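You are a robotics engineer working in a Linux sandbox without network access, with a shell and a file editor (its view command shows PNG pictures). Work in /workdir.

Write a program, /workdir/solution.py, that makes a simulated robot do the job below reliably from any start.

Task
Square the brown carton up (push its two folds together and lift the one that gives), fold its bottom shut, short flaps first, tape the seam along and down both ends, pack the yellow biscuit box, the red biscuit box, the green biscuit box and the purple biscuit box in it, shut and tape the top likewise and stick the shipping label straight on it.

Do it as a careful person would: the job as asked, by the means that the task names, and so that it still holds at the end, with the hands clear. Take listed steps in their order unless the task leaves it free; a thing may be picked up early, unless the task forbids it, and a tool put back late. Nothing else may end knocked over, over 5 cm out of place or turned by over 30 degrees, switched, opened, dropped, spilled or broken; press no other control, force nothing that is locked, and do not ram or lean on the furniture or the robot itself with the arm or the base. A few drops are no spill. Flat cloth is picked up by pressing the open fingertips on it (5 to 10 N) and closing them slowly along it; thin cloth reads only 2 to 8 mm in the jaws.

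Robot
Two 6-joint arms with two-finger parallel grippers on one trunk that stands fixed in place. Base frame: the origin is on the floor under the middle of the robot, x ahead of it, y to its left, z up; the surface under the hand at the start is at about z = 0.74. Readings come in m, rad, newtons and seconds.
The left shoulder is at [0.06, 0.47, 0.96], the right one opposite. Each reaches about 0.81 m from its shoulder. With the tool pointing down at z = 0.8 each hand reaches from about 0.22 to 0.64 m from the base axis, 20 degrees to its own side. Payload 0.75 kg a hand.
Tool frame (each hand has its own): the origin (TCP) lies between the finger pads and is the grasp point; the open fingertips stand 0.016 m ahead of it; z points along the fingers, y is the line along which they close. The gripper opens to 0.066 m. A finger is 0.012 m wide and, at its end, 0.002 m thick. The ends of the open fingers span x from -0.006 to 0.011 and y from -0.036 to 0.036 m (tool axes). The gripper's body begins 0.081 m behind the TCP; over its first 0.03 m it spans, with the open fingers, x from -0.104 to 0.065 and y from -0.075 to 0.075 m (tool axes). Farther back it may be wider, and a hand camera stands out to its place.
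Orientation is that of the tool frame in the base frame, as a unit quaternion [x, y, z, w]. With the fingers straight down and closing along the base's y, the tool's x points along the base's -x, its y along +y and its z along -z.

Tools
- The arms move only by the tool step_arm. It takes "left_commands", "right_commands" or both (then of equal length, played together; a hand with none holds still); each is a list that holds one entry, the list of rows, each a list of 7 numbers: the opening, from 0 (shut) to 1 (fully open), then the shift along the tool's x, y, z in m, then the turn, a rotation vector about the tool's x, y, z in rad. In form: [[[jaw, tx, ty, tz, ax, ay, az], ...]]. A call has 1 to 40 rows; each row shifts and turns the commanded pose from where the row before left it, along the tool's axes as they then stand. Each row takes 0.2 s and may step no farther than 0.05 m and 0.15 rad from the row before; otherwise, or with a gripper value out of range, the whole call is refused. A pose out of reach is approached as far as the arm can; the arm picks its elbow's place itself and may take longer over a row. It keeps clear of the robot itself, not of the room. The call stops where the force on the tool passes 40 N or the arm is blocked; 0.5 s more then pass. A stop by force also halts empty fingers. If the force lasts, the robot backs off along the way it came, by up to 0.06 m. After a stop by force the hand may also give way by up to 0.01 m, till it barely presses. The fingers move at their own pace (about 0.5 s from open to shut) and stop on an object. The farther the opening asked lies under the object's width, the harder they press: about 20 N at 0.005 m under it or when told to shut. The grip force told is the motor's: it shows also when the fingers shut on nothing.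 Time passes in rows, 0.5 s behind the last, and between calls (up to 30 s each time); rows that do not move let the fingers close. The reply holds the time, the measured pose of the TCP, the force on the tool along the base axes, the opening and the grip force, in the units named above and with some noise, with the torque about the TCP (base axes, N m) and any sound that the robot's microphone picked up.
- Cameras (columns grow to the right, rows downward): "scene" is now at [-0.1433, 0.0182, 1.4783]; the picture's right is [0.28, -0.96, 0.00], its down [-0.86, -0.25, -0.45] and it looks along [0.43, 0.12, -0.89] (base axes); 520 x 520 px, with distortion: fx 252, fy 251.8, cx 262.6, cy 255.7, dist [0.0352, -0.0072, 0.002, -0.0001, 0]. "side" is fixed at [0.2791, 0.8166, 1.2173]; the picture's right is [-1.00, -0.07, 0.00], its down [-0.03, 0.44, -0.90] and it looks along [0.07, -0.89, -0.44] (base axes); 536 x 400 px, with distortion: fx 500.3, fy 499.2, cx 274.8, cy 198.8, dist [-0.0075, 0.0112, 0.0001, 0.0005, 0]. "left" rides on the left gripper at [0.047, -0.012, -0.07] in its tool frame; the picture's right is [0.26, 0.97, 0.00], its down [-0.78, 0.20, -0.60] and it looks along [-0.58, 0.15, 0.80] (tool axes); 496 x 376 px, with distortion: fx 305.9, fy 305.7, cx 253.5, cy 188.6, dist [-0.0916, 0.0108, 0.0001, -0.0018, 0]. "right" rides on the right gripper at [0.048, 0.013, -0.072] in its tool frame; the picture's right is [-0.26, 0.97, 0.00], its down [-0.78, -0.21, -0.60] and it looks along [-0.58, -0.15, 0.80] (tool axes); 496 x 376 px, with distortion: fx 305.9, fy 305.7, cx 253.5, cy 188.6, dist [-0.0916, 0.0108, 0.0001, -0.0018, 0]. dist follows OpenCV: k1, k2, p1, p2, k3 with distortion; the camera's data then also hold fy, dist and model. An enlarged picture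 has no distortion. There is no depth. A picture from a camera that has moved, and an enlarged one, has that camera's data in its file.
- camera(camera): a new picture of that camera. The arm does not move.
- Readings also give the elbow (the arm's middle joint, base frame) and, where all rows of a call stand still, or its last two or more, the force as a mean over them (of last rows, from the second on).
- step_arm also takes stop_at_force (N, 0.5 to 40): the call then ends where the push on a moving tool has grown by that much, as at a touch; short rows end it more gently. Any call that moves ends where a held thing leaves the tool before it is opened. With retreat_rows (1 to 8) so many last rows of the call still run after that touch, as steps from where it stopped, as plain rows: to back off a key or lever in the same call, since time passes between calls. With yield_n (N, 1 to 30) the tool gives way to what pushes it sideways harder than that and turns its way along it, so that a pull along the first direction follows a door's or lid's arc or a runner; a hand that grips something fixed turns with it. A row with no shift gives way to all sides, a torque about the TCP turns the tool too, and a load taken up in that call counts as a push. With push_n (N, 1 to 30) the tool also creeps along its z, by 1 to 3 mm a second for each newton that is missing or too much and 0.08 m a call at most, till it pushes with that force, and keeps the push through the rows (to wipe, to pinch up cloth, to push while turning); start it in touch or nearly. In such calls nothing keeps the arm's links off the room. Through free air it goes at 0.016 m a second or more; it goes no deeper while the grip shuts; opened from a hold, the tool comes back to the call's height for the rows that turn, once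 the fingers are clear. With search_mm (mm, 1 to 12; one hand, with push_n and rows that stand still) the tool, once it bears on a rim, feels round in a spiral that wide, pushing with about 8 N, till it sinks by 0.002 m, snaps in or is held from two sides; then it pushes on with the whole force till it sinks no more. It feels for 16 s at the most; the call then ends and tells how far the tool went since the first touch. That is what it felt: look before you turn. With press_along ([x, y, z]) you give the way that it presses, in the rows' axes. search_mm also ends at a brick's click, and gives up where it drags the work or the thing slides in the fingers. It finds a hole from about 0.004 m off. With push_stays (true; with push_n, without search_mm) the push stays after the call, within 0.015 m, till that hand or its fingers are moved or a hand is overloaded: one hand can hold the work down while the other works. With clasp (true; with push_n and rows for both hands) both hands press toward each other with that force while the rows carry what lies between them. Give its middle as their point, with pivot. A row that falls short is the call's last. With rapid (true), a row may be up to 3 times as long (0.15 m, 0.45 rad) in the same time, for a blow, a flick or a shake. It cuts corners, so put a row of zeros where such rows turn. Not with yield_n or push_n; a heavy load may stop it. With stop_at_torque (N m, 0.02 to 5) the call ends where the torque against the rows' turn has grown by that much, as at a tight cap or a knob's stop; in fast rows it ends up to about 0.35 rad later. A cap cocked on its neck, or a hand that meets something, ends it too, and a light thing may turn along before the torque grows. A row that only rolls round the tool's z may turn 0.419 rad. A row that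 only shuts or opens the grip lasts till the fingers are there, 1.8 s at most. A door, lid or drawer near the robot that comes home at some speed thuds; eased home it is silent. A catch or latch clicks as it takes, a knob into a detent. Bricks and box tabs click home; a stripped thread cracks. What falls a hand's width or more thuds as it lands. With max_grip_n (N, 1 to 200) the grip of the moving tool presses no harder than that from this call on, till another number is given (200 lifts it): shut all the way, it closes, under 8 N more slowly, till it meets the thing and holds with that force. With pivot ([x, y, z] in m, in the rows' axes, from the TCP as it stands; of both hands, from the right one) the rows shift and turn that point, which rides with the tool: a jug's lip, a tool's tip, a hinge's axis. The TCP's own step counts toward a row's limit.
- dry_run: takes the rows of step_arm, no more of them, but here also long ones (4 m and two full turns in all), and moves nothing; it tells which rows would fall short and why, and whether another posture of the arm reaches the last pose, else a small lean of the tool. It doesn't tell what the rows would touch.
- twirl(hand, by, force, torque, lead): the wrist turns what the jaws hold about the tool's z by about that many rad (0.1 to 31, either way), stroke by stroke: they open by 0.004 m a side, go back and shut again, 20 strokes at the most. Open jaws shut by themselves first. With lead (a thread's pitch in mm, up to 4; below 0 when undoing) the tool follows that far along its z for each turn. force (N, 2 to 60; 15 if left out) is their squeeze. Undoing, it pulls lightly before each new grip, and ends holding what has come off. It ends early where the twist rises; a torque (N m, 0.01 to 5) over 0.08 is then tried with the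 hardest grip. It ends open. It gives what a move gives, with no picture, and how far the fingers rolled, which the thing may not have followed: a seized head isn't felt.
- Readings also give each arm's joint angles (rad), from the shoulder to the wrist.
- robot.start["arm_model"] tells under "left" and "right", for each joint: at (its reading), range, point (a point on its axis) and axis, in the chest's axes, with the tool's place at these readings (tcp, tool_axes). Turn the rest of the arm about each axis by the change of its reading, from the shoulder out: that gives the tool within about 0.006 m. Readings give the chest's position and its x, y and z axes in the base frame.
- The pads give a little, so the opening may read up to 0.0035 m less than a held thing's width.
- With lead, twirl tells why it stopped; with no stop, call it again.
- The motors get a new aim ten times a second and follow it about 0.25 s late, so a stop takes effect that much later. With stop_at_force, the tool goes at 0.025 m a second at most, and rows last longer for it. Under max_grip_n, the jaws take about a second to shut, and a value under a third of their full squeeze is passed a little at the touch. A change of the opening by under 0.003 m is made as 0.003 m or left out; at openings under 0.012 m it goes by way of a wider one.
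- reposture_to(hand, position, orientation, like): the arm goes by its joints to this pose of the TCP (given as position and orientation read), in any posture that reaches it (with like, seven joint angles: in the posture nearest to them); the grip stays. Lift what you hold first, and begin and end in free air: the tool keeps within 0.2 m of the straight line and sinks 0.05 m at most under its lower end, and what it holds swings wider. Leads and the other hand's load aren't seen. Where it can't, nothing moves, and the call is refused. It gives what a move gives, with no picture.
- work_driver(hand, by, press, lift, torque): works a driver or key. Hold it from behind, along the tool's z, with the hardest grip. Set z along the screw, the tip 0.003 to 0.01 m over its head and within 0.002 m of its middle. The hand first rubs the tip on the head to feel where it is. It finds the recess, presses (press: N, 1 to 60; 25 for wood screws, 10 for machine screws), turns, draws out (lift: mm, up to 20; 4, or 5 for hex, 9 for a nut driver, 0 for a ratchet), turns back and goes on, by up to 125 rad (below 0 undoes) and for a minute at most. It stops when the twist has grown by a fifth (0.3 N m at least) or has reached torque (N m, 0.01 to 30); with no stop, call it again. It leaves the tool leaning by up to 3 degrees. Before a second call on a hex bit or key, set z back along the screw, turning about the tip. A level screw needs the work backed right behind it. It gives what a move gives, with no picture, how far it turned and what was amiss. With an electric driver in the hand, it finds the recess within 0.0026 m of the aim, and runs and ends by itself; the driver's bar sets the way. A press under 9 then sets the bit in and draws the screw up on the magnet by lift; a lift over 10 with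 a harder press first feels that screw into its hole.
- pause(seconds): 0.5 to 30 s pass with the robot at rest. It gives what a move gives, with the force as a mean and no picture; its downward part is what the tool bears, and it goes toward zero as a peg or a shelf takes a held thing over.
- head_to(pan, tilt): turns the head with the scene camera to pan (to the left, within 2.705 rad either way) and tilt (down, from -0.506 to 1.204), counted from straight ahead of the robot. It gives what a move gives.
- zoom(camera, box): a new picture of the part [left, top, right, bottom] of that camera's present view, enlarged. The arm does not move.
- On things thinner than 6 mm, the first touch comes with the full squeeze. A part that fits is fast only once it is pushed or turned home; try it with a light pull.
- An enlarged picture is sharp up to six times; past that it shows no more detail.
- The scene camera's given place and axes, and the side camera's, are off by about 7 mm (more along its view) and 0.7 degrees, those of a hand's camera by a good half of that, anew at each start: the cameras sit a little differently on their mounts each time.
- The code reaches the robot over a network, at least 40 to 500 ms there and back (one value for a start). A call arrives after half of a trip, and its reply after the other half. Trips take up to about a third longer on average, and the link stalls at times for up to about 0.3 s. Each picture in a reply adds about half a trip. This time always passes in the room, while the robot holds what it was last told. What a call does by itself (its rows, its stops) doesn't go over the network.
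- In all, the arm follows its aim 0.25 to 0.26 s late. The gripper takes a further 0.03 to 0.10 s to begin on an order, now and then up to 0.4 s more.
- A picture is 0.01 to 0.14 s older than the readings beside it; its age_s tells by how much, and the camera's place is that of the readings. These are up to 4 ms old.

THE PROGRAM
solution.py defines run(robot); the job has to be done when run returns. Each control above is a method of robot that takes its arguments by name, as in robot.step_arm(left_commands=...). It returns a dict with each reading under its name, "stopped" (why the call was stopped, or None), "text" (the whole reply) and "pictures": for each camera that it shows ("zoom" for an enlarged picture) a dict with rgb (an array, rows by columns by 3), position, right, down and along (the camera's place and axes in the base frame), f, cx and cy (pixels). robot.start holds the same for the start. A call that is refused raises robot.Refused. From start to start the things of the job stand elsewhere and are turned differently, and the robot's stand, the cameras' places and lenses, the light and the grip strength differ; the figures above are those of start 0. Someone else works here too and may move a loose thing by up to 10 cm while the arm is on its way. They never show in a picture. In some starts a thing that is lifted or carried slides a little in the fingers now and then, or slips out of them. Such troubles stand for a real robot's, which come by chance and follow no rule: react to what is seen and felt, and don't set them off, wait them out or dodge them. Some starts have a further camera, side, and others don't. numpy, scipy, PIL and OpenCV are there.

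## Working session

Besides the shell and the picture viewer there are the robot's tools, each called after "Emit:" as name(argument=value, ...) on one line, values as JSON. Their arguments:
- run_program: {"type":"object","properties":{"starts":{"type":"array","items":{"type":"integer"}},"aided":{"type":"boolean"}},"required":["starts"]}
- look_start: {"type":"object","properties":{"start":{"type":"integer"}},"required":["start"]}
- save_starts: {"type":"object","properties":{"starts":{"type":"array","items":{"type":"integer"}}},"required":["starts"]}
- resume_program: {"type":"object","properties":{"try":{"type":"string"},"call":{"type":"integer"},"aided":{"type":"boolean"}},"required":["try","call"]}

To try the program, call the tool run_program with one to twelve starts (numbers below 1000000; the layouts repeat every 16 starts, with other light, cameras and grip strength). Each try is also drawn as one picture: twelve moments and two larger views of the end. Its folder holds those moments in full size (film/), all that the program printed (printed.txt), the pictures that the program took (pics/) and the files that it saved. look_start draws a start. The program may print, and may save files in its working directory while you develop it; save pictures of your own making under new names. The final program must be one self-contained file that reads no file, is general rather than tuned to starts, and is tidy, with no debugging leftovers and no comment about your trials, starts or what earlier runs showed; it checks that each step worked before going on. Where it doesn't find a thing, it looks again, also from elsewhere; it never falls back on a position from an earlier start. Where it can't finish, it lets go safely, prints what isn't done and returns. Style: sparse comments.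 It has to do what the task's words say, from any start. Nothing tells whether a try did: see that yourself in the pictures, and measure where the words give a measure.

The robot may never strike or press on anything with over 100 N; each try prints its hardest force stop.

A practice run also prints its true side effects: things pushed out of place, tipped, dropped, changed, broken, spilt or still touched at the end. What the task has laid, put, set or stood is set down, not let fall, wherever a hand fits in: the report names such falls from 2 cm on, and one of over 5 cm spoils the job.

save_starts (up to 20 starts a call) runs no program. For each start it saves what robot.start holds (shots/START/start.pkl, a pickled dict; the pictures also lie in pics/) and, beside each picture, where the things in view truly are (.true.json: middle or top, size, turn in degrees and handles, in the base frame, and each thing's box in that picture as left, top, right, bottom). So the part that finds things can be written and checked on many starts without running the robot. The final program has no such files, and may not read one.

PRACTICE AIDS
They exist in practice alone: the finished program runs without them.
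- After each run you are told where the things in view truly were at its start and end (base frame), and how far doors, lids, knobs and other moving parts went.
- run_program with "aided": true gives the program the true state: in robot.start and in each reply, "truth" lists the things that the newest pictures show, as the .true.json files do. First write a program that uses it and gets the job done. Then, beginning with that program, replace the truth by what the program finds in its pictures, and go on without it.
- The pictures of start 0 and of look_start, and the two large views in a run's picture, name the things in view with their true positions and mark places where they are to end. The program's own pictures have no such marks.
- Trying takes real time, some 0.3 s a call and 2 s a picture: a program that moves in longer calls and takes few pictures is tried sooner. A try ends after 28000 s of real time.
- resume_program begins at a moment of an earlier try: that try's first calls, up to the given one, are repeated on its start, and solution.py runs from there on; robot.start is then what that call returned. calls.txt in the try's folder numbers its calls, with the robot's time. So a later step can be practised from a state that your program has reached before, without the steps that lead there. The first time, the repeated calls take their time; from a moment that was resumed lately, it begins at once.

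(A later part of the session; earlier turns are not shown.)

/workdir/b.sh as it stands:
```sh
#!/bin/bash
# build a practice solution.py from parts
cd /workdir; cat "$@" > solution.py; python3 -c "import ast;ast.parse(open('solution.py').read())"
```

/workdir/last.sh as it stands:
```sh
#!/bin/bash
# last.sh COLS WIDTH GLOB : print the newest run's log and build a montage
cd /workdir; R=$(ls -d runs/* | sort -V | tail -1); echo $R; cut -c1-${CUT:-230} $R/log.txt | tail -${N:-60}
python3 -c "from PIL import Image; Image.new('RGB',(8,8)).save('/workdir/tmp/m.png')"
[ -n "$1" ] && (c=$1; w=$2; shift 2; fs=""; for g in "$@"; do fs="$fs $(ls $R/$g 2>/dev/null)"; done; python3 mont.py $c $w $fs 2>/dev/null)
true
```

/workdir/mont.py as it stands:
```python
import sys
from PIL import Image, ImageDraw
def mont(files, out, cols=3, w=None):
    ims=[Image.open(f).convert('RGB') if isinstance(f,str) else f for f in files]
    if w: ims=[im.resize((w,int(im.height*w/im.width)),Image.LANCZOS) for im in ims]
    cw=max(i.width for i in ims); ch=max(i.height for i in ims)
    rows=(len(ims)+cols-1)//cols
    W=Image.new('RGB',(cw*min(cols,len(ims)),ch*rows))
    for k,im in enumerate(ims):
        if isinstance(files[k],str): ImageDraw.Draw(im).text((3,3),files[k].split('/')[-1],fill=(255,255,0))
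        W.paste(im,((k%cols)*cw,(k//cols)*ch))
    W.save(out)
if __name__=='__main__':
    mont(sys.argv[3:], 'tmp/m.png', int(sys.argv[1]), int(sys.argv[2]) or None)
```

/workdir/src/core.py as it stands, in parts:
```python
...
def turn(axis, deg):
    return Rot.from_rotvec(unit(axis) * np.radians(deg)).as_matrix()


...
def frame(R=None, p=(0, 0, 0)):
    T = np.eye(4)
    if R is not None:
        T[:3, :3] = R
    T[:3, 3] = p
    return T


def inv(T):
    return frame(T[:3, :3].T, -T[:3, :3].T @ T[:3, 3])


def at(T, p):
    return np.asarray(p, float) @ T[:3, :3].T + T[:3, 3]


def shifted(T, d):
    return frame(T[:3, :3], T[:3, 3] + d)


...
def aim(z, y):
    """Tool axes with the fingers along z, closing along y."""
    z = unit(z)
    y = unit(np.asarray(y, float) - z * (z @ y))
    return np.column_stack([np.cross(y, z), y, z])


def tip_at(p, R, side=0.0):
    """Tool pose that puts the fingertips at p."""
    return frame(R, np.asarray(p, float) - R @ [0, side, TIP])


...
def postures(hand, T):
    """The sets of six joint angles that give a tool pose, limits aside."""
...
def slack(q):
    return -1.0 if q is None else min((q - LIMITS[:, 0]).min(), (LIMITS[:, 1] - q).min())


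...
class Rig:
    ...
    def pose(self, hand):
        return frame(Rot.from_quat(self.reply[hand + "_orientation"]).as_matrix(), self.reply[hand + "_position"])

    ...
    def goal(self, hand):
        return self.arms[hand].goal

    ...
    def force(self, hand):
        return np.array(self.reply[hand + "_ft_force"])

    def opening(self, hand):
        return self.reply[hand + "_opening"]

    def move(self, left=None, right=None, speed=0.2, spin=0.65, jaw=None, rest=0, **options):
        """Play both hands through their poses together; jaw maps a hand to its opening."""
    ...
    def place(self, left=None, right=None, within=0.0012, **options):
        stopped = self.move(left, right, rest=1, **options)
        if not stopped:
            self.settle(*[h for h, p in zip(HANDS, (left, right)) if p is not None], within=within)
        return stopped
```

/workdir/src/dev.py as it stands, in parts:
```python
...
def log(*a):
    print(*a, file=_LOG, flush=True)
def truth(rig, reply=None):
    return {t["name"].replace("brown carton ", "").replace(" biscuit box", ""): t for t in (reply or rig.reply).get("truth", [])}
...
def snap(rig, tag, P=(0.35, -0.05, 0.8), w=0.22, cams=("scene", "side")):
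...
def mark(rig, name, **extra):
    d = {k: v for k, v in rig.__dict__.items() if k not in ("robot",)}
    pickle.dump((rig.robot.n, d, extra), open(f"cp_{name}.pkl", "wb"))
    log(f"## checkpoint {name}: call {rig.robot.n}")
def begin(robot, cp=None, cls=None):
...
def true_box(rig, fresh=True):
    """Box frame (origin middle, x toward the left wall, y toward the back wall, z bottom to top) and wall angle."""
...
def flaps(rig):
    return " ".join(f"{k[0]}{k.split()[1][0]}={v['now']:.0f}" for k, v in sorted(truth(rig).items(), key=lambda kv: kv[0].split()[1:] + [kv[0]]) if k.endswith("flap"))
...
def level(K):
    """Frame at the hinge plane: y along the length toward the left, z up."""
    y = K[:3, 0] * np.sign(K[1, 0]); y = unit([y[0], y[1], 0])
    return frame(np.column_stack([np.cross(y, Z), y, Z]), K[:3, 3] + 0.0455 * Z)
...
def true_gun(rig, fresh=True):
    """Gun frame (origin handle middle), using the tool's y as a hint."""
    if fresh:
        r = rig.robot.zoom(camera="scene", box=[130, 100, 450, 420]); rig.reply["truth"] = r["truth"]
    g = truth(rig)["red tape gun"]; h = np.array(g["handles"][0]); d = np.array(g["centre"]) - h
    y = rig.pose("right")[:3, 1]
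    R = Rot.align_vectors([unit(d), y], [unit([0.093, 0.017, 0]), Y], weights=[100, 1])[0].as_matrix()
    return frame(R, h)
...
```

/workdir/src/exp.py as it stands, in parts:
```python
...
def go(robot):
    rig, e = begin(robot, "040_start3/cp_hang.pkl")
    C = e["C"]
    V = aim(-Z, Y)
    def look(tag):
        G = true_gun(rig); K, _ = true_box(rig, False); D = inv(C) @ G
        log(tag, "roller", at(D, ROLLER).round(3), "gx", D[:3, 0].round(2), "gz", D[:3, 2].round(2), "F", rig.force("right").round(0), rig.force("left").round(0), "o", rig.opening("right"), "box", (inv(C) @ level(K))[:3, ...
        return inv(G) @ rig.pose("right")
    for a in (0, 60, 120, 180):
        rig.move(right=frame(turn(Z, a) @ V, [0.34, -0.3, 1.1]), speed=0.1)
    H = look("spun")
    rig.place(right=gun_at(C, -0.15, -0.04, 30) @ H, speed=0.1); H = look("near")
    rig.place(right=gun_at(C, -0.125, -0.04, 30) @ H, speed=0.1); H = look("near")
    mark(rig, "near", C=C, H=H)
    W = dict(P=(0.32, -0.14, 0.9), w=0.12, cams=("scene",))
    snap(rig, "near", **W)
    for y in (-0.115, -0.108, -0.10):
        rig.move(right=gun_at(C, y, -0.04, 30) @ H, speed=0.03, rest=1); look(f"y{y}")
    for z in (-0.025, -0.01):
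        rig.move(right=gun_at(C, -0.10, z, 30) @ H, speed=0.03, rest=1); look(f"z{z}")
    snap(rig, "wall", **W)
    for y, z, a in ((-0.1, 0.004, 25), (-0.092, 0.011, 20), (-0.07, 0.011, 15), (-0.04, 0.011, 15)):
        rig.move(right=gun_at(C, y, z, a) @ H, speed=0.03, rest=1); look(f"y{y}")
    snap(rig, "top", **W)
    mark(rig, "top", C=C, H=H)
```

Emit:
resume_program(try="runs/040_start3", call=157, aided=true)

```text
start 3: the program ran to its end; ended at 298 s after 5 calls; force stops 0; side effects: parcel back bottom is still touched; parcel front bottom is still touched; parcel gun is still touched; picture: runs/042_start3/film.png
truly, at the start (base frame, m): brown carton middle [0.33, 0.002, 0.742], turned -90.0 degrees; yellow biscuit box middle [0.529, 0.051, 0.756], turned -179.0 degrees; brown carton inside top [0.29, 0.002, 0.811], turned -90.0 degrees; red biscuit box middle [0.515, -0.021, 0.756], turned -1.0 degrees; green biscuit box middle [0.515, -0.105, 0.756], turned 1.0 degrees; purple biscuit box middle [0.541, -0.204, 0.756], turned 139.0 degrees; shipping label middle [0.433, 0.2, 0.815], turned -90.0 degrees; brown carton back wall middle [0.33, -0.132, 0.75], turned to 178.0 degrees (shut 90.0, open 0.0); brown carton right wall middle [0.33, -0.165, 0.744], turned to 2.0 degrees (shut 90.0, open 0.0); brown carton back bottom flap middle [0.25, -0.132, 0.75], turned to 0.0 degrees (shut 90.0, open 0.0); brown carton back top flap middle [0.41, -0.132, 0.75], turned to 0.0 degrees (shut 90.0, open 0.0); brown carton right bottom flap middle [0.254, -0.165, 0.744], turned to -0.0 degrees (shut 90.0, open 0.0); brown carton right top flap middle [0.406, -0.165, 0.744], turned to -0.0 degrees (shut 90.0, open 0.0); brown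 carton left bottom flap middle [0.254, 0.035, 0.748], turned to 0.0 degrees (shut 90.0, open 0.0); brown carton front bottom flap middle [0.25, 0.002, 0.742], turned to 0.0 degrees (shut 90.0, open 0.0); red tape gun middle [0.383, -0.327, 0.769], turned 0.0 degrees
truly, at the end (base frame, m): brown carton middle [0.251, -0.039, 0.854], turned -86.0 degrees; yellow biscuit box middle [0.529, 0.051, 0.756], turned -179.0 degrees; brown carton inside top [0.32, -0.035, 0.894], turned -86.0 degrees; red biscuit box middle [0.515, -0.021, 0.756], turned -1.0 degrees; green biscuit box middle [0.515, -0.105, 0.756], turned 1.0 degrees; purple biscuit box middle [0.541, -0.204, 0.756], turned 139.0 degrees; shipping label middle [0.433, 0.2, 0.815], turned -90.0 degrees; brown carton back bottom flap middle [0.355, -0.035, 0.899], turned to 90.4 degrees (shut 90.0, open 0.0); brown carton front bottom flap middle [0.285, -0.037, 0.9], turned to 89.5 degrees (shut 90.0, open 0.0); brown carton left bottom flap middle [0.315, 0.031, 0.896], turned to 90.0 degrees (shut 90.0, open 0.0); brown carton right bottom flap middle [0.325, -0.103, 0.896], turned to 90.0 degrees (shut 90.0, open 0.0); brown carton back wall middle [0.389, -0.033, 0.854], turned to 91.4 degrees (shut 90.0, open 0.0); brown carton left wall middle [0.313, 0.066, 0.854], turned to 88.6 degrees (shut 90.0, open 0.0); red tape gun middle [0.306, -0.314, 0.993], turned 177.0 degrees; brown carton right wall middle [0.327, -0.138, 0.854], turned to 88.6 degrees (shut 90.0, open 0.0); brown carton left top flap middle [0.313, 0.065, 0.778], turned to 1.1 degrees (shut 90.0, open 0.0)
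truly, parts that move: brown carton back wall turns from 90 (shut) to 0 (open) degrees: 178 at the start, 91.4 to 178 on the way, 91.4 at the end; brown carton right wall turns from 90 (shut) to 0 (open) degrees: 2 at the start, 2 to 88.6 on the way, 88.6 at the end; brown carton back bottom flap turns from 90 (shut) to 0 (open) degrees: 0 at the start, 0 to 90.4 on the way, 90.4 at the end; brown carton back top flap turns from 90 (shut) to 0 (open) degrees: 0 at the start, 0 to 0 on the way, 0 at the end; brown carton right bottom flap turns from 90 (shut) to 0 (open) degrees: -0 at the start, -0 to 90 on the way, 90 at the end; brown carton right top flap turns from 90 (shut) to 0 (open) degrees: -0 at the start, -0 to -0 on the way, -0 at the end; brown carton left bottom flap turns from 90 (shut) to 0 (open) degrees: 0 at the start, 0 to 90 on the way, 90 at the end; brown carton front bottom flap turns from 90 (shut) to 0 (open) degrees: 0 at the start, 0 to 89.5 on the way, 89.5 at the end
```

```bash
cd /workdir && ./last.sh 3 600 's*.png'
```

```text
runs/042_start3
spun roller [-0.083 -0.22  -0.035] gx [-0.39  0.04 -0.92] gz [-0.92  0.07  0.39] F [ 1.  1. -6.] [-1. -1. 16.] o 0.0218 box [-0.  0.  0.] bb=90 fb=90 lb=90 rb=90 lt=1 []  []
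FAILED the right hand cannot reach [ 0.33 -0.34  1.06] [396, 431, 300, 252] rig.place(right=gun_at(C, -0.15, -0.04, 30) @ H, speed=0.1); H = look("near")
```

View /workdir/tmp/m.png

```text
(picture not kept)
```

```bash
cd /workdir && cat tmp/ld.py; cat > tmp/k1.py <<'E'
exec(open('/workdir/tmp/ld.py').read())
ROLLER = np.array([0.2345, -0.0335, 0])
def gun_at(C, y, z, lean, x=0.0):
    a = np.radians(lean)
    G = np.column_stack([[0, np.sin(a), -np.cos(a)], [0, -np.cos(a), -np.sin(a)], [-1, 0, 0]])
    return C @ frame(G, np.array([x, y, z]) - G @ ROLLER)
def hold(psi, px=-0.01):
    R = aim([np.cos(np.radians(psi)), 0, -np.sin(np.radians(psi))], Y)
    return frame(R, np.array([px,0,0]) - R @ [0.004, 0, 0.012])
C = frame(turn(Z,4),[0.32,-0.036,0.8995])
for psi in (23,45,70,90):
  for y,z,l in ((-.15,-.04,30),(-.11,-.04,30),(-.11,-.04,0),(-.1,.015,15),(0,.015,15),(0,.015,0),(0.1,.015,0)):
    T=gun_at(C,y,z,l)@hold(psi); print(psi,y,z,l,T[:3,3].round(2),[ (q.round(2),round(slack(q),2)) for q in postures('right',T)][:1])
E
python3 tmp/k1.py | cut -c1-150
```

```text
import pickle,sys,types
src=open('/workdir/src/core.py').read()
m=types.ModuleType('<run_path>'); exec(src,m.__dict__); sys.modules['<run_path>']=m
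globals().update({k:v for k,v in m.__dict__.items() if not k.startswith('__')})
np.set_printoptions(precision=3,suppress=True,linewidth=200)
def cp(n): return pickle.load(open('/workdir/runs/'+n,'rb'))
23 -0.15 -0.04 30 [ 0.33 -0.34  1.06] [(array([ 0.15, -0.51,  2.18,  0.52,  1.04, -3.11]), np.float64(-0.06))]
23 -0.11 -0.04 30 [ 0.33 -0.3   1.06] [(array([ 0.34, -0.49,  2.16,  0.43,  0.95, -2.92]), np.float64(0.14))]
23 -0.11 -0.04 0 [ 0.32 -0.18  1.11] [(array([ 1.  , -0.06,  1.52, -0.32,  1.44, -2.21]), np.float64(0.76))]
23 -0.1 0.015 15 [ 0.33 -0.23  1.15] [(array([ 0.76, -0.29,  1.65, -0.07,  1.32, -2.39]), np.float64(0.66))]
23 0 0.015 15 [ 0.32 -0.13  1.15] [(array([ 0.99, -0.05,  1.4 , -0.17,  1.35, -2.16]), np.float64(0.85))]
23 0 0.015 0 [ 0.31 -0.07  1.17] [(array([ 1.15,  0.37,  0.74, -0.36,  1.82, -2.19]), np.float64(0.38))]
23 0.1 0.015 0 [0.31 0.03 1.17] []
45 -0.15 -0.04 30 [ 0.33 -0.34  1.06] [(array([ 0.35, -0.73,  2.44,  0.28,  0.54, -2.81]), np.float64(0.25))]
45 -0.11 -0.04 30 [ 0.33 -0.3   1.06] [(array([ 0.6 , -0.66,  2.41, -0.11,  0.49, -2.32]), np.float64(0.7))]
45 -0.11 -0.04 0 [ 0.32 -0.18  1.11] [(array([ 1.17, -0.18,  1.8 , -0.74,  1.21, -1.88]), np.float64(0.99))]
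45 -0.1 0.015 15 [ 0.32 -0.23  1.15] [(array([ 0.99, -0.43,  1.92, -0.56,  1.04, -1.98]), np.float64(1.08))]
45 0 0.015 15 [ 0.32 -0.13  1.15] [(array([ 1.19, -0.15,  1.66, -0.66,  1.12, -1.78]), np.float64(1.08))]
45 0 0.015 0 [ 0.31 -0.07  1.16] [(array([ 1.3 ,  0.18,  1.19, -0.73,  1.48, -1.96]), np.float64(0.72))]
45 0.1 0.015 0 [0.3  0.03 1.16] []
70 -0.15 -0.04 30 [ 0.33 -0.34  1.05] [(array([ 0.8 , -0.75,  2.68, -1.59,  0.52, -0.81]), np.float64(0.42))]
70 -0.11 -0.04 30 [ 0.33 -0.3   1.05] [(array([ 1.  , -0.61,  2.62, -1.61,  0.71, -0.7 ]), np.float64(0.49))]
70 -0.11 -0.04 0 [ 0.32 -0.18  1.1 ] [(array([ 1.32, -0.2 ,  2.08, -1.31,  1.17, -1.36]), np.float64(1.02))]
70 -0.1 0.015 15 [ 0.32 -0.23  1.14] [(array([ 1.22, -0.45,  2.18, -1.27,  1.04, -1.3 ]), np.float64(0.93))]
70 0 0.015 15 [ 0.31 -0.13  1.14] [(array([ 1.35, -0.13,  1.89, -1.28,  1.15, -1.23]), np.float64(1.05))]
70 0 0.015 0 [ 0.31 -0.07  1.16] [(array([ 1.41,  0.11,  1.54, -1.23,  1.33, -1.57]), np.float64(0.87))]
70 0.1 0.015 0 [0.3  0.03 1.16] [(array([ 1.46,  0.48,  1.  , -1.2 ,  1.43, -1.72]), np.float64(0.74))]
90 -0.15 -0.04 30 [ 0.33 -0.34  1.05] [(array([ 1.05, -0.46,  2.78, -2.  ,  1.15, -0.21]), np.float64(0.32))]
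90 -0.11 -0.04 30 [ 0.33 -0.3   1.05] [(array([ 1.18, -0.32,  2.68, -1.91,  1.25, -0.2 ]), np.float64(0.43))]
90 -0.11 -0.04 0 [ 0.32 -0.18  1.1 ] [(array([ 1.36, -0.09,  2.25, -1.73,  1.34, -0.97]), np.float64(0.86))]
90 -0.1 0.015 15 [ 0.32 -0.23  1.14] [(array([ 1.3 , -0.33,  2.33, -1.72,  1.26, -0.86]), np.float64(0.78))]
90 0 0.015 15 [ 0.31 -0.13  1.14] [(array([ 1.4 , -0.01,  2.01, -1.67,  1.35, -0.88]), np.float64(0.85))]
90 0 0.015 0 [ 0.31 -0.07  1.16] [(array([ 1.44,  0.15,  1.74, -1.63,  1.38, -1.25]), np.float64(0.82))]
90 0.1 0.015 0 [0.3  0.03 1.16] [(array([ 1.48,  0.48,  1.24, -1.59,  1.41, -1.42]), np.float64(0.74))]
```

```bash
cd /workdir && sed -i 's/gun_at(C, -0.15, -0.04, 30)/gun_at(C, -0.14, -0.04, 20)/; s/-0.04, 30)/-0.04, 22)/g; s/z, 30)/z, 22)/; s/(-0.1, 0.004, 25)/(-0.1, 0.004, 22)/' src/exp.py && ./b.sh src/core.py src/dev.py src/exp.py
```

```text
(no output)
```

Emit:
resume_program(try="runs/040_start3", call=157, aided=true)

```text
start 3: the program ran to its end; ended at 322 s after 35 calls; force stops 0; side effects: parcel back bottom is still touched; parcel front bottom is still touched; parcel gun is still touched; picture: runs/043_start3/film.png
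truly, at the start (base frame, m): brown carton middle [0.33, 0.002, 0.742], turned -90.0 degrees; yellow biscuit box middle [0.529, 0.051, 0.756], turned -179.0 degrees; brown carton inside top [0.29, 0.002, 0.811], turned -90.0 degrees; red biscuit box middle [0.515, -0.021, 0.756], turned -1.0 degrees; green biscuit box middle [0.515, -0.105, 0.756], turned 1.0 degrees; purple biscuit box middle [0.541, -0.204, 0.756], turned 139.0 degrees; shipping label middle [0.433, 0.2, 0.815], turned -90.0 degrees; brown carton back wall middle [0.33, -0.132, 0.75], turned to 178.0 degrees (shut 90.0, open 0.0); brown carton right wall middle [0.33, -0.165, 0.744], turned to 2.0 degrees (shut 90.0, open 0.0); brown carton back bottom flap middle [0.25, -0.132, 0.75], turned to 0.0 degrees (shut 90.0, open 0.0); brown carton back top flap middle [0.41, -0.132, 0.75], turned to 0.0 degrees (shut 90.0, open 0.0); brown carton right bottom flap middle [0.254, -0.165, 0.744], turned to -0.0 degrees (shut 90.0, open 0.0); brown carton right top flap middle [0.406, -0.165, 0.744], turned to -0.0 degrees (shut 90.0, open 0.0); brown carton left bottom flap middle [0.254, 0.035, 0.748], turned to 0.0 degrees (shut 90.0, open 0.0); brown carton front bottom flap middle [0.25, 0.002, 0.742], turned to 0.0 degrees (shut 90.0, open 0.0); red tape gun middle [0.383, -0.327, 0.769], turned 0.0 degrees
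truly, at the end (base frame, m): brown carton middle [0.249, -0.02, 0.854], turned -86.0 degrees; yellow biscuit box middle [0.529, 0.051, 0.756], turned -179.0 degrees; brown carton inside top [0.318, -0.015, 0.894], turned -86.0 degrees; red biscuit box middle [0.515, -0.021, 0.756], turned -1.0 degrees; green biscuit box middle [0.515, -0.105, 0.756], turned 1.0 degrees; purple biscuit box middle [0.541, -0.204, 0.756], turned 139.0 degrees; shipping label middle [0.433, 0.2, 0.815], turned -90.0 degrees; brown carton back bottom flap middle [0.354, -0.016, 0.899], turned to 90.4 degrees (shut 90.0, open 0.0); brown carton front bottom flap middle [0.284, -0.018, 0.9], turned to 89.5 degrees (shut 90.0, open 0.0); brown carton left bottom flap middle [0.313, 0.05, 0.896], turned to 90.0 degrees (shut 90.0, open 0.0); brown carton right bottom flap middle [0.324, -0.084, 0.896], turned to 90.0 degrees (shut 90.0, open 0.0); brown carton back wall middle [0.388, -0.014, 0.854], turned to 91.4 degrees (shut 90.0, open 0.0); brown carton right wall middle [0.326, -0.119, 0.854], turned to 88.6 degrees (shut 90.0, open 0.0); red tape gun middle [0.339, -0.193, 1.027], turned 85.0 degrees; brown carton back top flap middle [0.388, -0.014, 0.774], turned to 0.3 degrees (shut 90.0, open 0.0); brown carton front top flap middle [0.25, -0.02, 0.774], turned to 0.5 degrees (shut 90.0, open 0.0)
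truly, parts that move: brown carton back wall turns from 90 (shut) to 0 (open) degrees: 178 at the start, 91.4 to 178 on the way, 91.4 at the end; brown carton right wall turns from 90 (shut) to 0 (open) degrees: 2 at the start, 2 to 88.6 on the way, 88.6 at the end; brown carton back bottom flap turns from 90 (shut) to 0 (open) degrees: 0 at the start, 0 to 90.4 on the way, 90.4 at the end; brown carton back top flap turns from 90 (shut) to 0 (open) degrees: 0 at the start, 0 to 0.3 on the way, 0.3 at the end; brown carton right bottom flap turns from 90 (shut) to 0 (open) degrees: -0 at the start, -0 to 90 on the way, 90 at the end; brown carton right top flap turns from 90 (shut) to 0 (open) degrees: -0 at the start, -0 to -0 on the way, -0 at the end; brown carton left bottom flap turns from 90 (shut) to 0 (open) degrees: 0 at the start, 0 to 90 on the way, 90 at the end; brown carton front bottom flap turns from 90 (shut) to 0 (open) degrees: 0 at the start, 0 to 89.5 on the way, 89.5 at the end
```

```bash
cd /workdir && ./last.sh 3 600 's*.png'
```

```text
runs/043_start3
spun roller [-0.082 -0.22  -0.036] gx [-0.38  0.05 -0.92] gz [-0.92  0.07  0.38] F [ 4.  3. -4.] [-0.  0. 15.] o 0.0218 box [-0.  0.  0.] bb=90 fb=90 lb=90 rb=90 lt=1 []  []
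near roller [ 0.002 -0.141 -0.041] gx [ 0.    0.34 -0.94] gz [-1.  0. -0.] F [-5. -3. -8.] [-1.  0. 15.] o 0.0218 box [-0.  0.  0.] bb=90 fb=90 lb=90 rb=90 lt=1 []  []
near roller [-0.    -0.125 -0.039] gx [ 0.    0.37 -0.93] gz [-1. -0. -0.] F [ 7.  3. -1.] [-1.  1. 16.] o 0.0218 box [-0.  0.  0.] bb=90 fb=90 lb=90 rb=90 lt=1 []  []
## checkpoint near: call 171
y-0.115 roller [ 0.002 -0.124 -0.043] gx [ 0.01  0.35 -0.94] gz [-1.    0.   -0.01] F [ -5.  -4. -10.] [-1.  0. 16.] o 0.0218 box [-0.  0.  0.] bb=90 fb=90 lb=90 rb=90 lt=1 []  []
y-0.108 roller [ 0.003 -0.116 -0.042] gx [ 0.01  0.36 -0.93] gz [-1.    0.   -0.01] F [-4. -5. -7.] [-0.  1. 15.] o 0.0218 box [-0.  0.  0.] bb=90 fb=90 lb=90 rb=90 lt=1 []  []
y-0.1 roller [ 0.003 -0.116 -0.048] gx [ 0.01  0.33 -0.94] gz [-1.    0.   -0.01] F [-5. -7. -8.] [-0.  0. 15.] o 0.0218 box [-0.  0.  0.] bb=90 fb=90 lb=90 rb=90 lt=1 []  []
z-0.025 roller [ 0.003 -0.117 -0.036] gx [ 0.01  0.32 -0.95] gz [-1.    0.   -0.01] F [ -3.  -6. -10.] [-1.  0. 16.] o 0.0218 box [-0.  0.  0.] bb=90 fb=90 lb=90 rb=90 lt=1 []  []
z-0.01 roller [ 0.003 -0.117 -0.02 ] gx [ 0.01  0.32 -0.95] gz [-1.    0.   -0.01] F [ -4.  -6. -10.] [-0.  0. 14.] o 0.0218 box [-0.  0.  0.] bb=90 fb=90 lb=90 rb=90 lt=1 []  []
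y-0.1 roller [ 0.004 -0.115 -0.005] gx [ 0.01  0.33 -0.94] gz [-1.   -0.   -0.01] F [ -5.  -5. -11.] [-1.  0. 14.] o 0.0218 box [-0. -0. -0.] bb=90 fb=90 lb=90 rb=90 bt=0 ft=0 []  []
y-0.092 roller [ 0.007 -0.114  0.002] gx [ 0.02  0.28 -0.96] gz [-1.    0.01 -0.02] F [ -4.  -9. -10.] [ 1.  0. 14.] o 0.0218 box [-0.  0. -0.] bb=90 fb=90 lb=90 rb=90 bt=0 []  []
y-0.07 roller [ 0.009 -0.117 -0.007] gx [ 0.02  0.1  -1.  ] gz [-1.    0.01 -0.02] F [ -4. -12. -12.] [-0.  0. 14.] o 0.0226 box [-0. -0. -0.] bb=90 fb=90 lb=90 rb=90 bt=0 ft=0 []  ['heard: rip']
y-0.04 roller [ 0.011 -0.097 -0.01 ] gx [ 0.02  0.07 -1.  ] gz [-1.    0.02 -0.02] F [ -4. -14. -10.] [-1.  1. 15.] o 0.023 box [-0.     0.019 -0.   ] bb=90 fb=90 lb=90 rb=90 bt=0 []  ['heard: rip']
## checkpoint top: call 192
```

View /workdir/tmp/m.png

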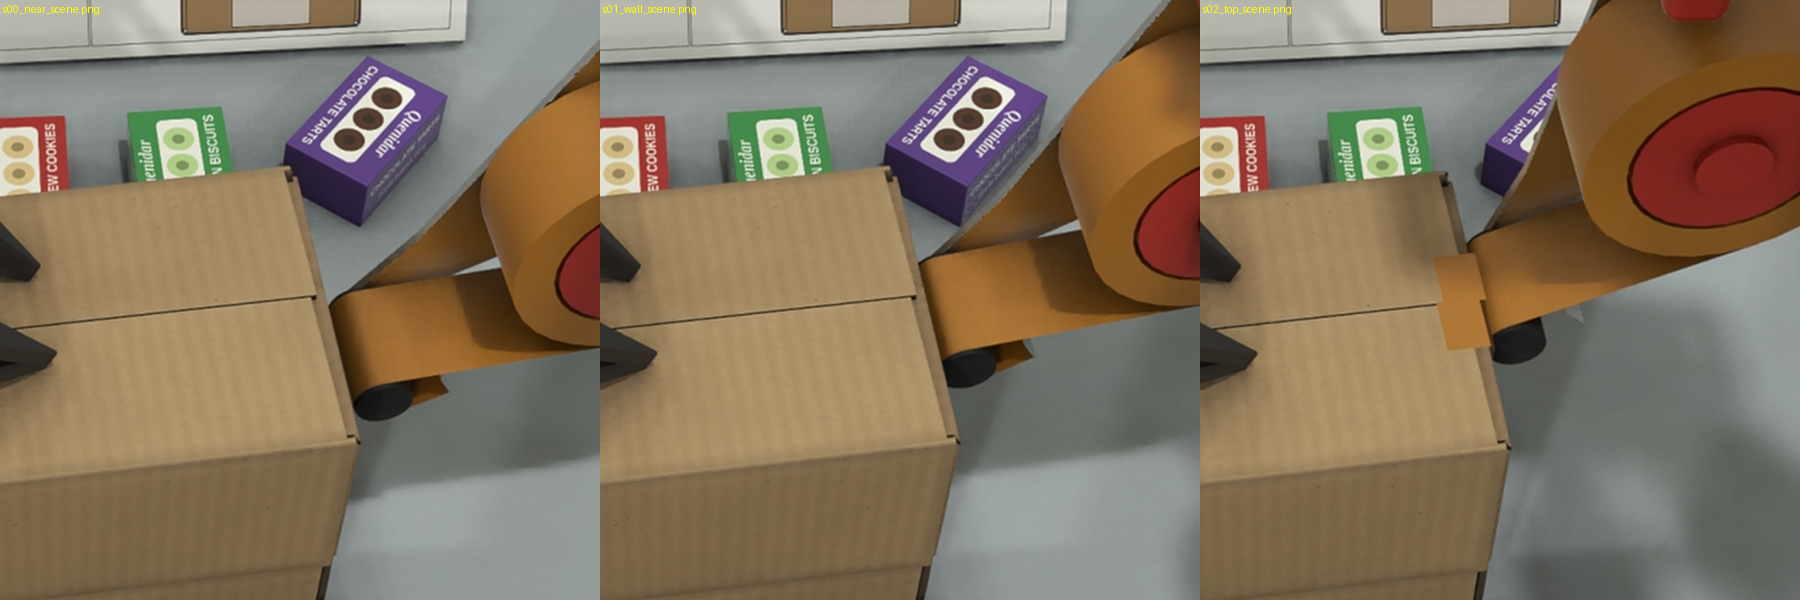

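```bash
cd /workdir
python3 - <<'E'
s=open('src/exp.py').read()
a=s.index('    for a in (0, 60, 120, 180):')
s=s[:a].replace('040_start3/cp_hang.pkl','043_start3/cp_near.pkl').replace(', flaps(rig), [k for k in truth(rig) if "tape" in k and "gun" not in k]','')+'''    H = e["H"]
    W = dict(P=(0.32, -0.12, 0.92), w=0.1, cams=("scene",))
    rig.move(right=[gun_at(C, -0.125, 0.03, 15) @ H])
    rig.place(right=gun_at(C, -0.09, 0.025, 5) @ H); H = look("above")
    rig.place(right=gun_at(C, -0.09, 0.02, 5) @ H); H = look("above")
    y = -0.09
    for z in (0.013, 0.010, 0.007, 0.003):
        rig.move(right=gun_at(C, y, z, 5) @ H, speed=0.03, rest=1); look(f"z{z}")
        y += 0.022
        rig.move(right=gun_at(C, y, z, 5) @ H, speed=0.03, rest=1); look(f"  y{y:.3f}")
        snap(rig, f"z{z}", **W)
    mark(rig, "rolled", C=C, H=H)
    for a in (20, 30, 36, 42):
        rig.move(right=gun_at(C, y - 0.005, 0.010, a) @ H, speed=0.06, rest=1); look(f"lean{a}")
    snap(rig, "lean", **W)
    rig.move(right=gun_at(C, y - 0.005, 0.04, 42) @ H, speed=0.03, rest=1); look("up")
    snap(rig, "up", **W)
    rig.move(right=gun_at(C, y - 0.005, 0.08, 15) @ H, speed=0.05, rest=1); look("up")
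    snap(rig, "up", **W)
'''
open('src/exp.py','w').write(s)
E
./b.sh src/core.py src/dev.py src/exp.py
```

```text
(no output)
```

Emit:
resume_program(try="runs/043_start3", call=171, aided=true)

```text
start 3: the program ran to its end; ended at 340 s after 43 calls; force stops 0; side effects: parcel back bottom is still touched; parcel gun is still touched; picture: runs/044_start3/film.png
truly, at the start (base frame, m): brown carton middle [0.33, 0.002, 0.742], turned -90.0 degrees; yellow biscuit box middle [0.529, 0.051, 0.756], turned -179.0 degrees; brown carton inside top [0.29, 0.002, 0.811], turned -90.0 degrees; red biscuit box middle [0.515, -0.021, 0.756], turned -1.0 degrees; green biscuit box middle [0.515, -0.105, 0.756], turned 1.0 degrees; purple biscuit box middle [0.541, -0.204, 0.756], turned 139.0 degrees; shipping label middle [0.433, 0.2, 0.815], turned -90.0 degrees; brown carton back wall middle [0.33, -0.132, 0.75], turned to 178.0 degrees (shut 90.0, open 0.0); brown carton right wall middle [0.33, -0.165, 0.744], turned to 2.0 degrees (shut 90.0, open 0.0); brown carton back bottom flap middle [0.25, -0.132, 0.75], turned to 0.0 degrees (shut 90.0, open 0.0); brown carton back top flap middle [0.41, -0.132, 0.75], turned to 0.0 degrees (shut 90.0, open 0.0); brown carton right bottom flap middle [0.254, -0.165, 0.744], turned to -0.0 degrees (shut 90.0, open 0.0); brown carton right top flap middle [0.406, -0.165, 0.744], turned to -0.0 degrees (shut 90.0, open 0.0); brown carton left bottom flap middle [0.254, 0.035, 0.748], turned to 0.0 degrees (shut 90.0, open 0.0); brown carton front bottom flap middle [0.25, 0.002, 0.742], turned to 0.0 degrees (shut 90.0, open 0.0); red tape gun middle [0.383, -0.327, 0.769], turned 0.0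 degrees
truly, at the end (base frame, m): brown carton middle [0.251, -0.039, 0.854], turned -86.0 degrees; yellow biscuit box middle [0.529, 0.051, 0.756], turned -179.0 degrees; brown carton inside top [0.32, -0.034, 0.894], turned -86.0 degrees; red biscuit box middle [0.515, -0.021, 0.756], turned -1.0 degrees; green biscuit box middle [0.515, -0.105, 0.756], turned 1.0 degrees; purple biscuit box middle [0.541, -0.204, 0.756], turned 139.0 degrees; shipping label middle [0.433, 0.2, 0.815], turned -90.0 degrees; brown carton front bottom flap middle [0.285, -0.037, 0.899], turned to 90.3 degrees (shut 90.0, open 0.0); brown carton back bottom flap middle [0.355, -0.035, 0.899], turned to 90.4 degrees (shut 90.0, open 0.0); brown carton left bottom flap middle [0.315, 0.031, 0.896], turned to 90.0 degrees (shut 90.0, open 0.0); brown carton right bottom flap middle [0.325, -0.103, 0.896], turned to 90.0 degrees (shut 90.0, open 0.0); brown carton back wall middle [0.389, -0.033, 0.854], turned to 91.4 degrees (shut 90.0, open 0.0); red tape gun middle [0.329, -0.132, 1.102], turned 94.0 degrees; brown carton right wall middle [0.327, -0.138, 0.854], turned to 88.6 degrees (shut 90.0, open 0.0); brown carton back top flap middle [0.389, -0.033, 0.774], turned to 0.3 degrees (shut 90.0, open 0.0); brown carton front top flap middle [0.251, -0.039, 0.774], turned to 0.4 degrees (shut 90.0, open 0.0)
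truly, parts that move: brown carton back wall turns from 90 (shut) to 0 (open) degrees: 178 at the start, 91.4 to 178 on the way, 91.4 at the end; brown carton right wall turns from 90 (shut) to 0 (open) degrees: 2 at the start, 2 to 88.6 on the way, 88.6 at the end; brown carton back bottom flap turns from 90 (shut) to 0 (open) degrees: 0 at the start, 0 to 90.4 on the way, 90.4 at the end; brown carton back top flap turns from 90 (shut) to 0 (open) degrees: 0 at the start, 0 to 0.3 on the way, 0.3 at the end; brown carton right bottom flap turns from 90 (shut) to 0 (open) degrees: -0 at the start, -0 to 90 on the way, 90 at the end; brown carton right top flap turns from 90 (shut) to 0 (open) degrees: -0 at the start, -0 to -0 on the way, -0 at the end; brown carton left bottom flap turns from 90 (shut) to 0 (open) degrees: 0 at the start, 0 to 90 on the way, 90 at the end; brown carton front bottom flap turns from 90 (shut) to 0 (open) degrees: 0 at the start, 0 to 90.4 on the way, 90.3 at the end
```

```bash
cd /workdir && ./last.sh 4 450 's*.png'
```

```text
runs/044_start3
above roller [-0.006 -0.093  0.02 ] gx [-0.01  0.08 -1.  ] gz [-1.   -0.    0.01] F [ 0.  2. -6.] [-0.  0. 15.] o 0.0218 box [-0.  0.  0.]  []
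above roller [-0.001 -0.09   0.021] gx [-0.01  0.09 -1.  ] gz [-1.   -0.    0.01] F [6. 8. 3.] [ 0.  0. 16.] o 0.0218 box [-0.  0.  0.]  []
z0.013 roller [ 0.002 -0.091  0.015] gx [ 0.    0.08 -1.  ] gz [-1.  0. -0.] F [7. 8. 3.] [ 0.  0. 14.] o 0.0218 box [-0.  0.  0.]  []
  y-0.068 roller [ 0.003 -0.072  0.014] gx [ 0.01  0.08 -1.  ] gz [-1.    0.01 -0.  ] F [-3. -8. -8.] [-1.  1. 16.] o 0.0218 box [-0.  0.  0.]  []
z0.01 roller [ 0.005 -0.067  0.014] gx [ 0.02  0.09 -1.  ] gz [-1.    0.01 -0.02] F [5. 8. 5.] [-1.  1. 14.] o 0.0218 box [-0.  0.  0.]  []
  y-0.046 roller [ 0.007 -0.049  0.014] gx [ 0.02  0.09 -1.  ] gz [-1.    0.01 -0.02] F [-4. -9. -6.] [-1.  0. 15.] o 0.0218 box [-0.  0.  0.]  ['heard: rip']
z0.007 roller [ 0.007 -0.047  0.014] gx [ 0.02  0.1  -1.  ] gz [-1.    0.01 -0.02] F [5. 7. 7.] [-0.  1. 14.] o 0.0218 box [-0.  0.  0.]  ['heard: rip']
  y-0.024 roller [ 0.009 -0.026  0.014] gx [ 0.02  0.1  -1.  ] gz [-1.    0.01 -0.02] F [ -4. -10.  -6.] [-0.  1. 14.] o 0.0218 box [-0.  0.  0.]  ['heard: rip']
z0.003 roller [ 0.01  -0.025  0.013] gx [ 0.02  0.09 -1.  ] gz [-1.    0.01 -0.02] F [5. 7. 9.] [ 0.  0. 15.] o 0.0218 box [-0.  0.  0.]  []
  y-0.002 roller [ 0.011 -0.002  0.014] gx [ 0.02  0.11 -0.99] gz [-1.    0.02 -0.02] F [ -3. -10.  -2.] [-0.  0. 15.] o 0.0218 box [-0.  0.  0.]  ['heard: rip']
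## checkpoint rolled: call 199
lean20 roller [ 0.003 -0.007  0.014] gx [ 0.    0.35 -0.94] gz [-1.    0.01 -0.  ] F [3. 7. 4.] [ 0.  1. 16.] o 0.0218 box [-0.  0.  0.]  []
lean30 roller [ 0.006 -0.009  0.014] gx [ 0.01  0.51 -0.86] gz [-1.    0.01 -0.01] F [ 4.  7. -0.] [-0.  1. 15.] o 0.0218 box [-0.  0.  0.]  []
lean36 roller [ 0.005 -0.013  0.013] gx [ 0.01  0.59 -0.81] gz [-1.    0.   -0.01] F [6. 5. 2.] [-1. -0. 14.] o 0.0218 box [-0.  0.  0.]  []
lean42 roller [ 0.008 -0.014  0.014] gx [ 0.01  0.67 -0.74] gz [-1.    0.   -0.01] F [ 6.  3. -1.] [-1.  1. 14.] o 0.0218 box [-0.  0.  0.]  []
up roller [ 0.008 -0.019  0.037] gx [ 0.01  0.66 -0.75] gz [-1.    0.01 -0.01] F [-1.  1. -9.] [-1. -1. 15.] o 0.0218 box [-0.  0.  0.]  []
up roller [ 0.003 -0.013  0.078] gx [ 0.01  0.24 -0.97] gz [-1.    0.01 -0.  ] F [ -4.  -8. -13.] [ 0. -0. 15.] o 0.0218 box [-0.  0.  0.]  []
```

View /workdir/tmp/m.png

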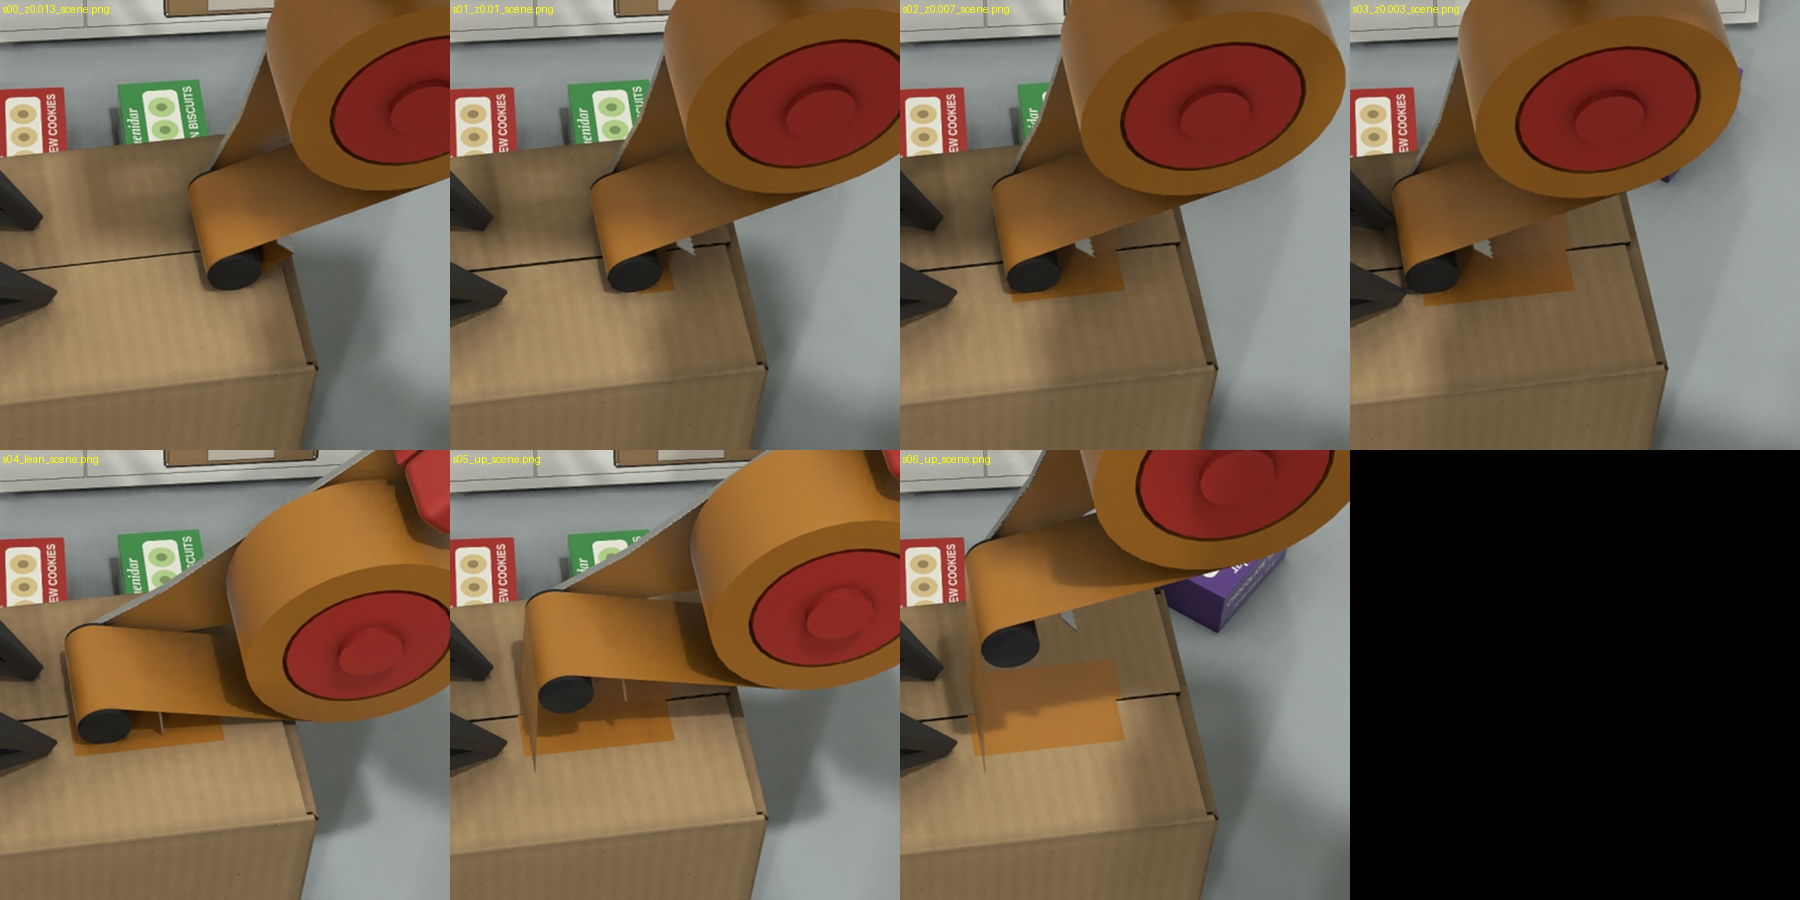

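```bash
cd /workdir
cat >> src/dev.py <<'E'
def heard(rig):
    return " ".join(l for l in rig.reply["text"].split("\n") if l.startswith("heard"))
def side(C, s, p, pitch):
    R = aim([0, -s * np.cos(np.radians(pitch)), -np.sin(np.radians(pitch))], X)
    R = R if R[2, 0] < 0 else R @ turn(Z, 180)
    return C @ tip_at(p, R)
def gun_at(C, y, z, lean, x=0.0):
    a = np.radians(lean)
    G = np.column_stack([[0, np.sin(a), -np.cos(a)], [0, -np.cos(a), -np.sin(a)], [-1, 0, 0]])
    return C @ frame(G, np.array([x, y, z]) - G @ ROLLER)
def glook(rig, C, tag):
    hs = heard(rig); st = rig.reply["stopped"] or ""
    G = true_gun(rig); D = inv(C) @ G
    try: b = (inv(C) @ level(true_box(rig, False)[0]))[:3, 3].round(3)
    except Exception: b = None
    log(tag, "roller", (1000 * at(D, ROLLER)).round().astype(int), "lean", round(np.degrees(np.arctan2(D[1, 0], -D[2, 0]))), "swing", round(np.degrees(np.arcsin(D[0, 0]))), "F", rig.force("right").round(0), rig.force("left").round(0), "o", rig.opening("right"), "box", b, st, hs)
    return inv(G) @ rig.pose("right")
E
cat > src/exp.py <<'E'
def go(robot):
    rig, e = begin(robot, "040_start3/cp_hang.pkl")
    C0 = e["C"]; C = C0 @ frame(turn(Z, 180))
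    look = lambda tag: glook(rig, C, tag)
    H = look("hang")
    rig.move(right=shifted(rig.goal("right"), [0, 0, 0.06]))
    rig.place(right=gun_at(C, 0.13, 0.04, -30) @ H, speed=0.1); H = look("near")
    rig.place(right=gun_at(C, 0.05, 0.022, -30) @ H, speed=0.1); H = look("near")
    W = dict(P=(0.32, -0.14, 0.9), w=0.1, cams=("scene",))
    for y, z, a in ((0.05, 0.007, -30), (0.075, 0.007, -35), (0.1, 0.007, -45)):
        rig.move(right=gun_at(C, y, z, a) @ H, speed=0.04, rest=1); look(f"{y} {z}")
    mark(rig, "edge", C=C, H=H)
    for y, z, a in ((0.108, 0.002, -55), (0.108, -0.01, -60), (0.106, -0.025, -60), (0.106, -0.04, -60)):
        rig.move(right=gun_at(C, y, z, a) @ H, speed=0.04, rest=1); look(f"{y} {z}")
    snap(rig, "wall", **W)
    mark(rig, "wall", C=C, H=H)
    for a in (-50, -42, -35, -28, -20):
        rig.move(right=gun_at(C, 0.110, -0.042, a) @ H, speed=0.06, rest=1); look(f"lean{a}")
    snap(rig, "lean", **W)
    rig.move(right=gun_at(C, 0.16, -0.042, -20) @ H, speed=0.04, rest=1); look("away")
    snap(rig, "away", **W)
E
./b.sh src/core.py src/dev.py src/exp.py
```

```text
(no output)
```

Emit:
resume_program(try="runs/040_start3", call=157, aided=true)

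```text
start 3: the program ran to its end; ended at 324 s after 41 calls; force stops 0; side effects: parcel back bottom is still touched; parcel gun is still touched; picture: runs/045_start3/film.png
truly, at the start (base frame, m): brown carton middle [0.33, 0.002, 0.742], turned -90.0 degrees; yellow biscuit box middle [0.529, 0.051, 0.756], turned -179.0 degrees; brown carton inside top [0.29, 0.002, 0.811], turned -90.0 degrees; red biscuit box middle [0.515, -0.021, 0.756], turned -1.0 degrees; green biscuit box middle [0.515, -0.105, 0.756], turned 1.0 degrees; purple biscuit box middle [0.541, -0.204, 0.756], turned 139.0 degrees; shipping label middle [0.433, 0.2, 0.815], turned -90.0 degrees; brown carton back wall middle [0.33, -0.132, 0.75], turned to 178.0 degrees (shut 90.0, open 0.0); brown carton right wall middle [0.33, -0.165, 0.744], turned to 2.0 degrees (shut 90.0, open 0.0); brown carton back bottom flap middle [0.25, -0.132, 0.75], turned to 0.0 degrees (shut 90.0, open 0.0); brown carton back top flap middle [0.41, -0.132, 0.75], turned to 0.0 degrees (shut 90.0, open 0.0); brown carton right bottom flap middle [0.254, -0.165, 0.744], turned to -0.0 degrees (shut 90.0, open 0.0); brown carton right top flap middle [0.406, -0.165, 0.744], turned to -0.0 degrees (shut 90.0, open 0.0); brown carton left bottom flap middle [0.254, 0.035, 0.748], turned to 0.0 degrees (shut 90.0, open 0.0); brown carton front bottom flap middle [0.25, 0.002, 0.742], turned to 0.0 degrees (shut 90.0, open 0.0); red tape gun middle [0.383, -0.327, 0.769], turned 0.0 degrees
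truly, at the end (base frame, m): brown carton middle [0.25, -0.039, 0.854], turned -86.0 degrees; yellow biscuit box middle [0.529, 0.051, 0.756], turned -179.0 degrees; brown carton inside top [0.319, -0.035, 0.893], turned -86.0 degrees; red biscuit box middle [0.515, -0.021, 0.756], turned -1.0 degrees; green biscuit box middle [0.515, -0.105, 0.756], turned 1.0 degrees; purple biscuit box middle [0.541, -0.204, 0.756], turned 139.0 degrees; shipping label middle [0.433, 0.2, 0.815], turned -90.0 degrees; brown carton back bottom flap middle [0.354, -0.035, 0.899], turned to 90.4 degrees (shut 90.0, open 0.0); brown carton front bottom flap middle [0.284, -0.037, 0.899], turned to 90.4 degrees (shut 90.0, open 0.0); brown carton left bottom flap middle [0.314, 0.031, 0.895], turned to 90.8 degrees (shut 90.0, open 0.0); brown carton right bottom flap middle [0.325, -0.103, 0.895], turned to 90.9 degrees (shut 90.0, open 0.0); brown carton back wall middle [0.389, -0.033, 0.854], turned to 91.4 degrees (shut 90.0, open 0.0); red tape gun middle [0.322, -0.16, 1.053], turned 94.0 degrees; brown carton right wall middle [0.326, -0.138, 0.854], turned to 88.6 degrees (shut 90.0, open 0.0); brown carton back top flap middle [0.389, -0.033, 0.774], turned to -0.3 degrees (shut 90.0, open 0.0); brown carton front top flap middle [0.251, -0.039, 0.774], turned to 1.1 degrees (shut 90.0, open 0.0)
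truly, parts that move: brown carton back wall turns from 90 (shut) to 0 (open) degrees: 178 at the start, 91.4 to 178 on the way, 91.4 at the end; brown carton right wall turns from 90 (shut) to 0 (open) degrees: 2 at the start, 2 to 88.6 on the way, 88.6 at the end; brown carton back bottom flap turns from 90 (shut) to 0 (open) degrees: 0 at the start, 0 to 90.4 on the way, 90.4 at the end; brown carton back top flap turns from 90 (shut) to 0 (open) degrees: 0 at the start, -0.3 to 0.3 on the way, -0.3 at the end; brown carton right bottom flap turns from 90 (shut) to 0 (open) degrees: -0 at the start, -0 to 90.9 on the way, 90.9 at the end; brown carton right top flap turns from 90 (shut) to 0 (open) degrees: -0 at the start, -0 to -0 on the way, -0 at the end; brown carton left bottom flap turns from 90 (shut) to 0 (open) degrees: 0 at the start, 0 to 90.8 on the way, 90.8 at the end; brown carton front bottom flap turns from 90 (shut) to 0 (open) degrees: 0 at the start, 0 to 90.4 on the way, 90.4 at the end
```

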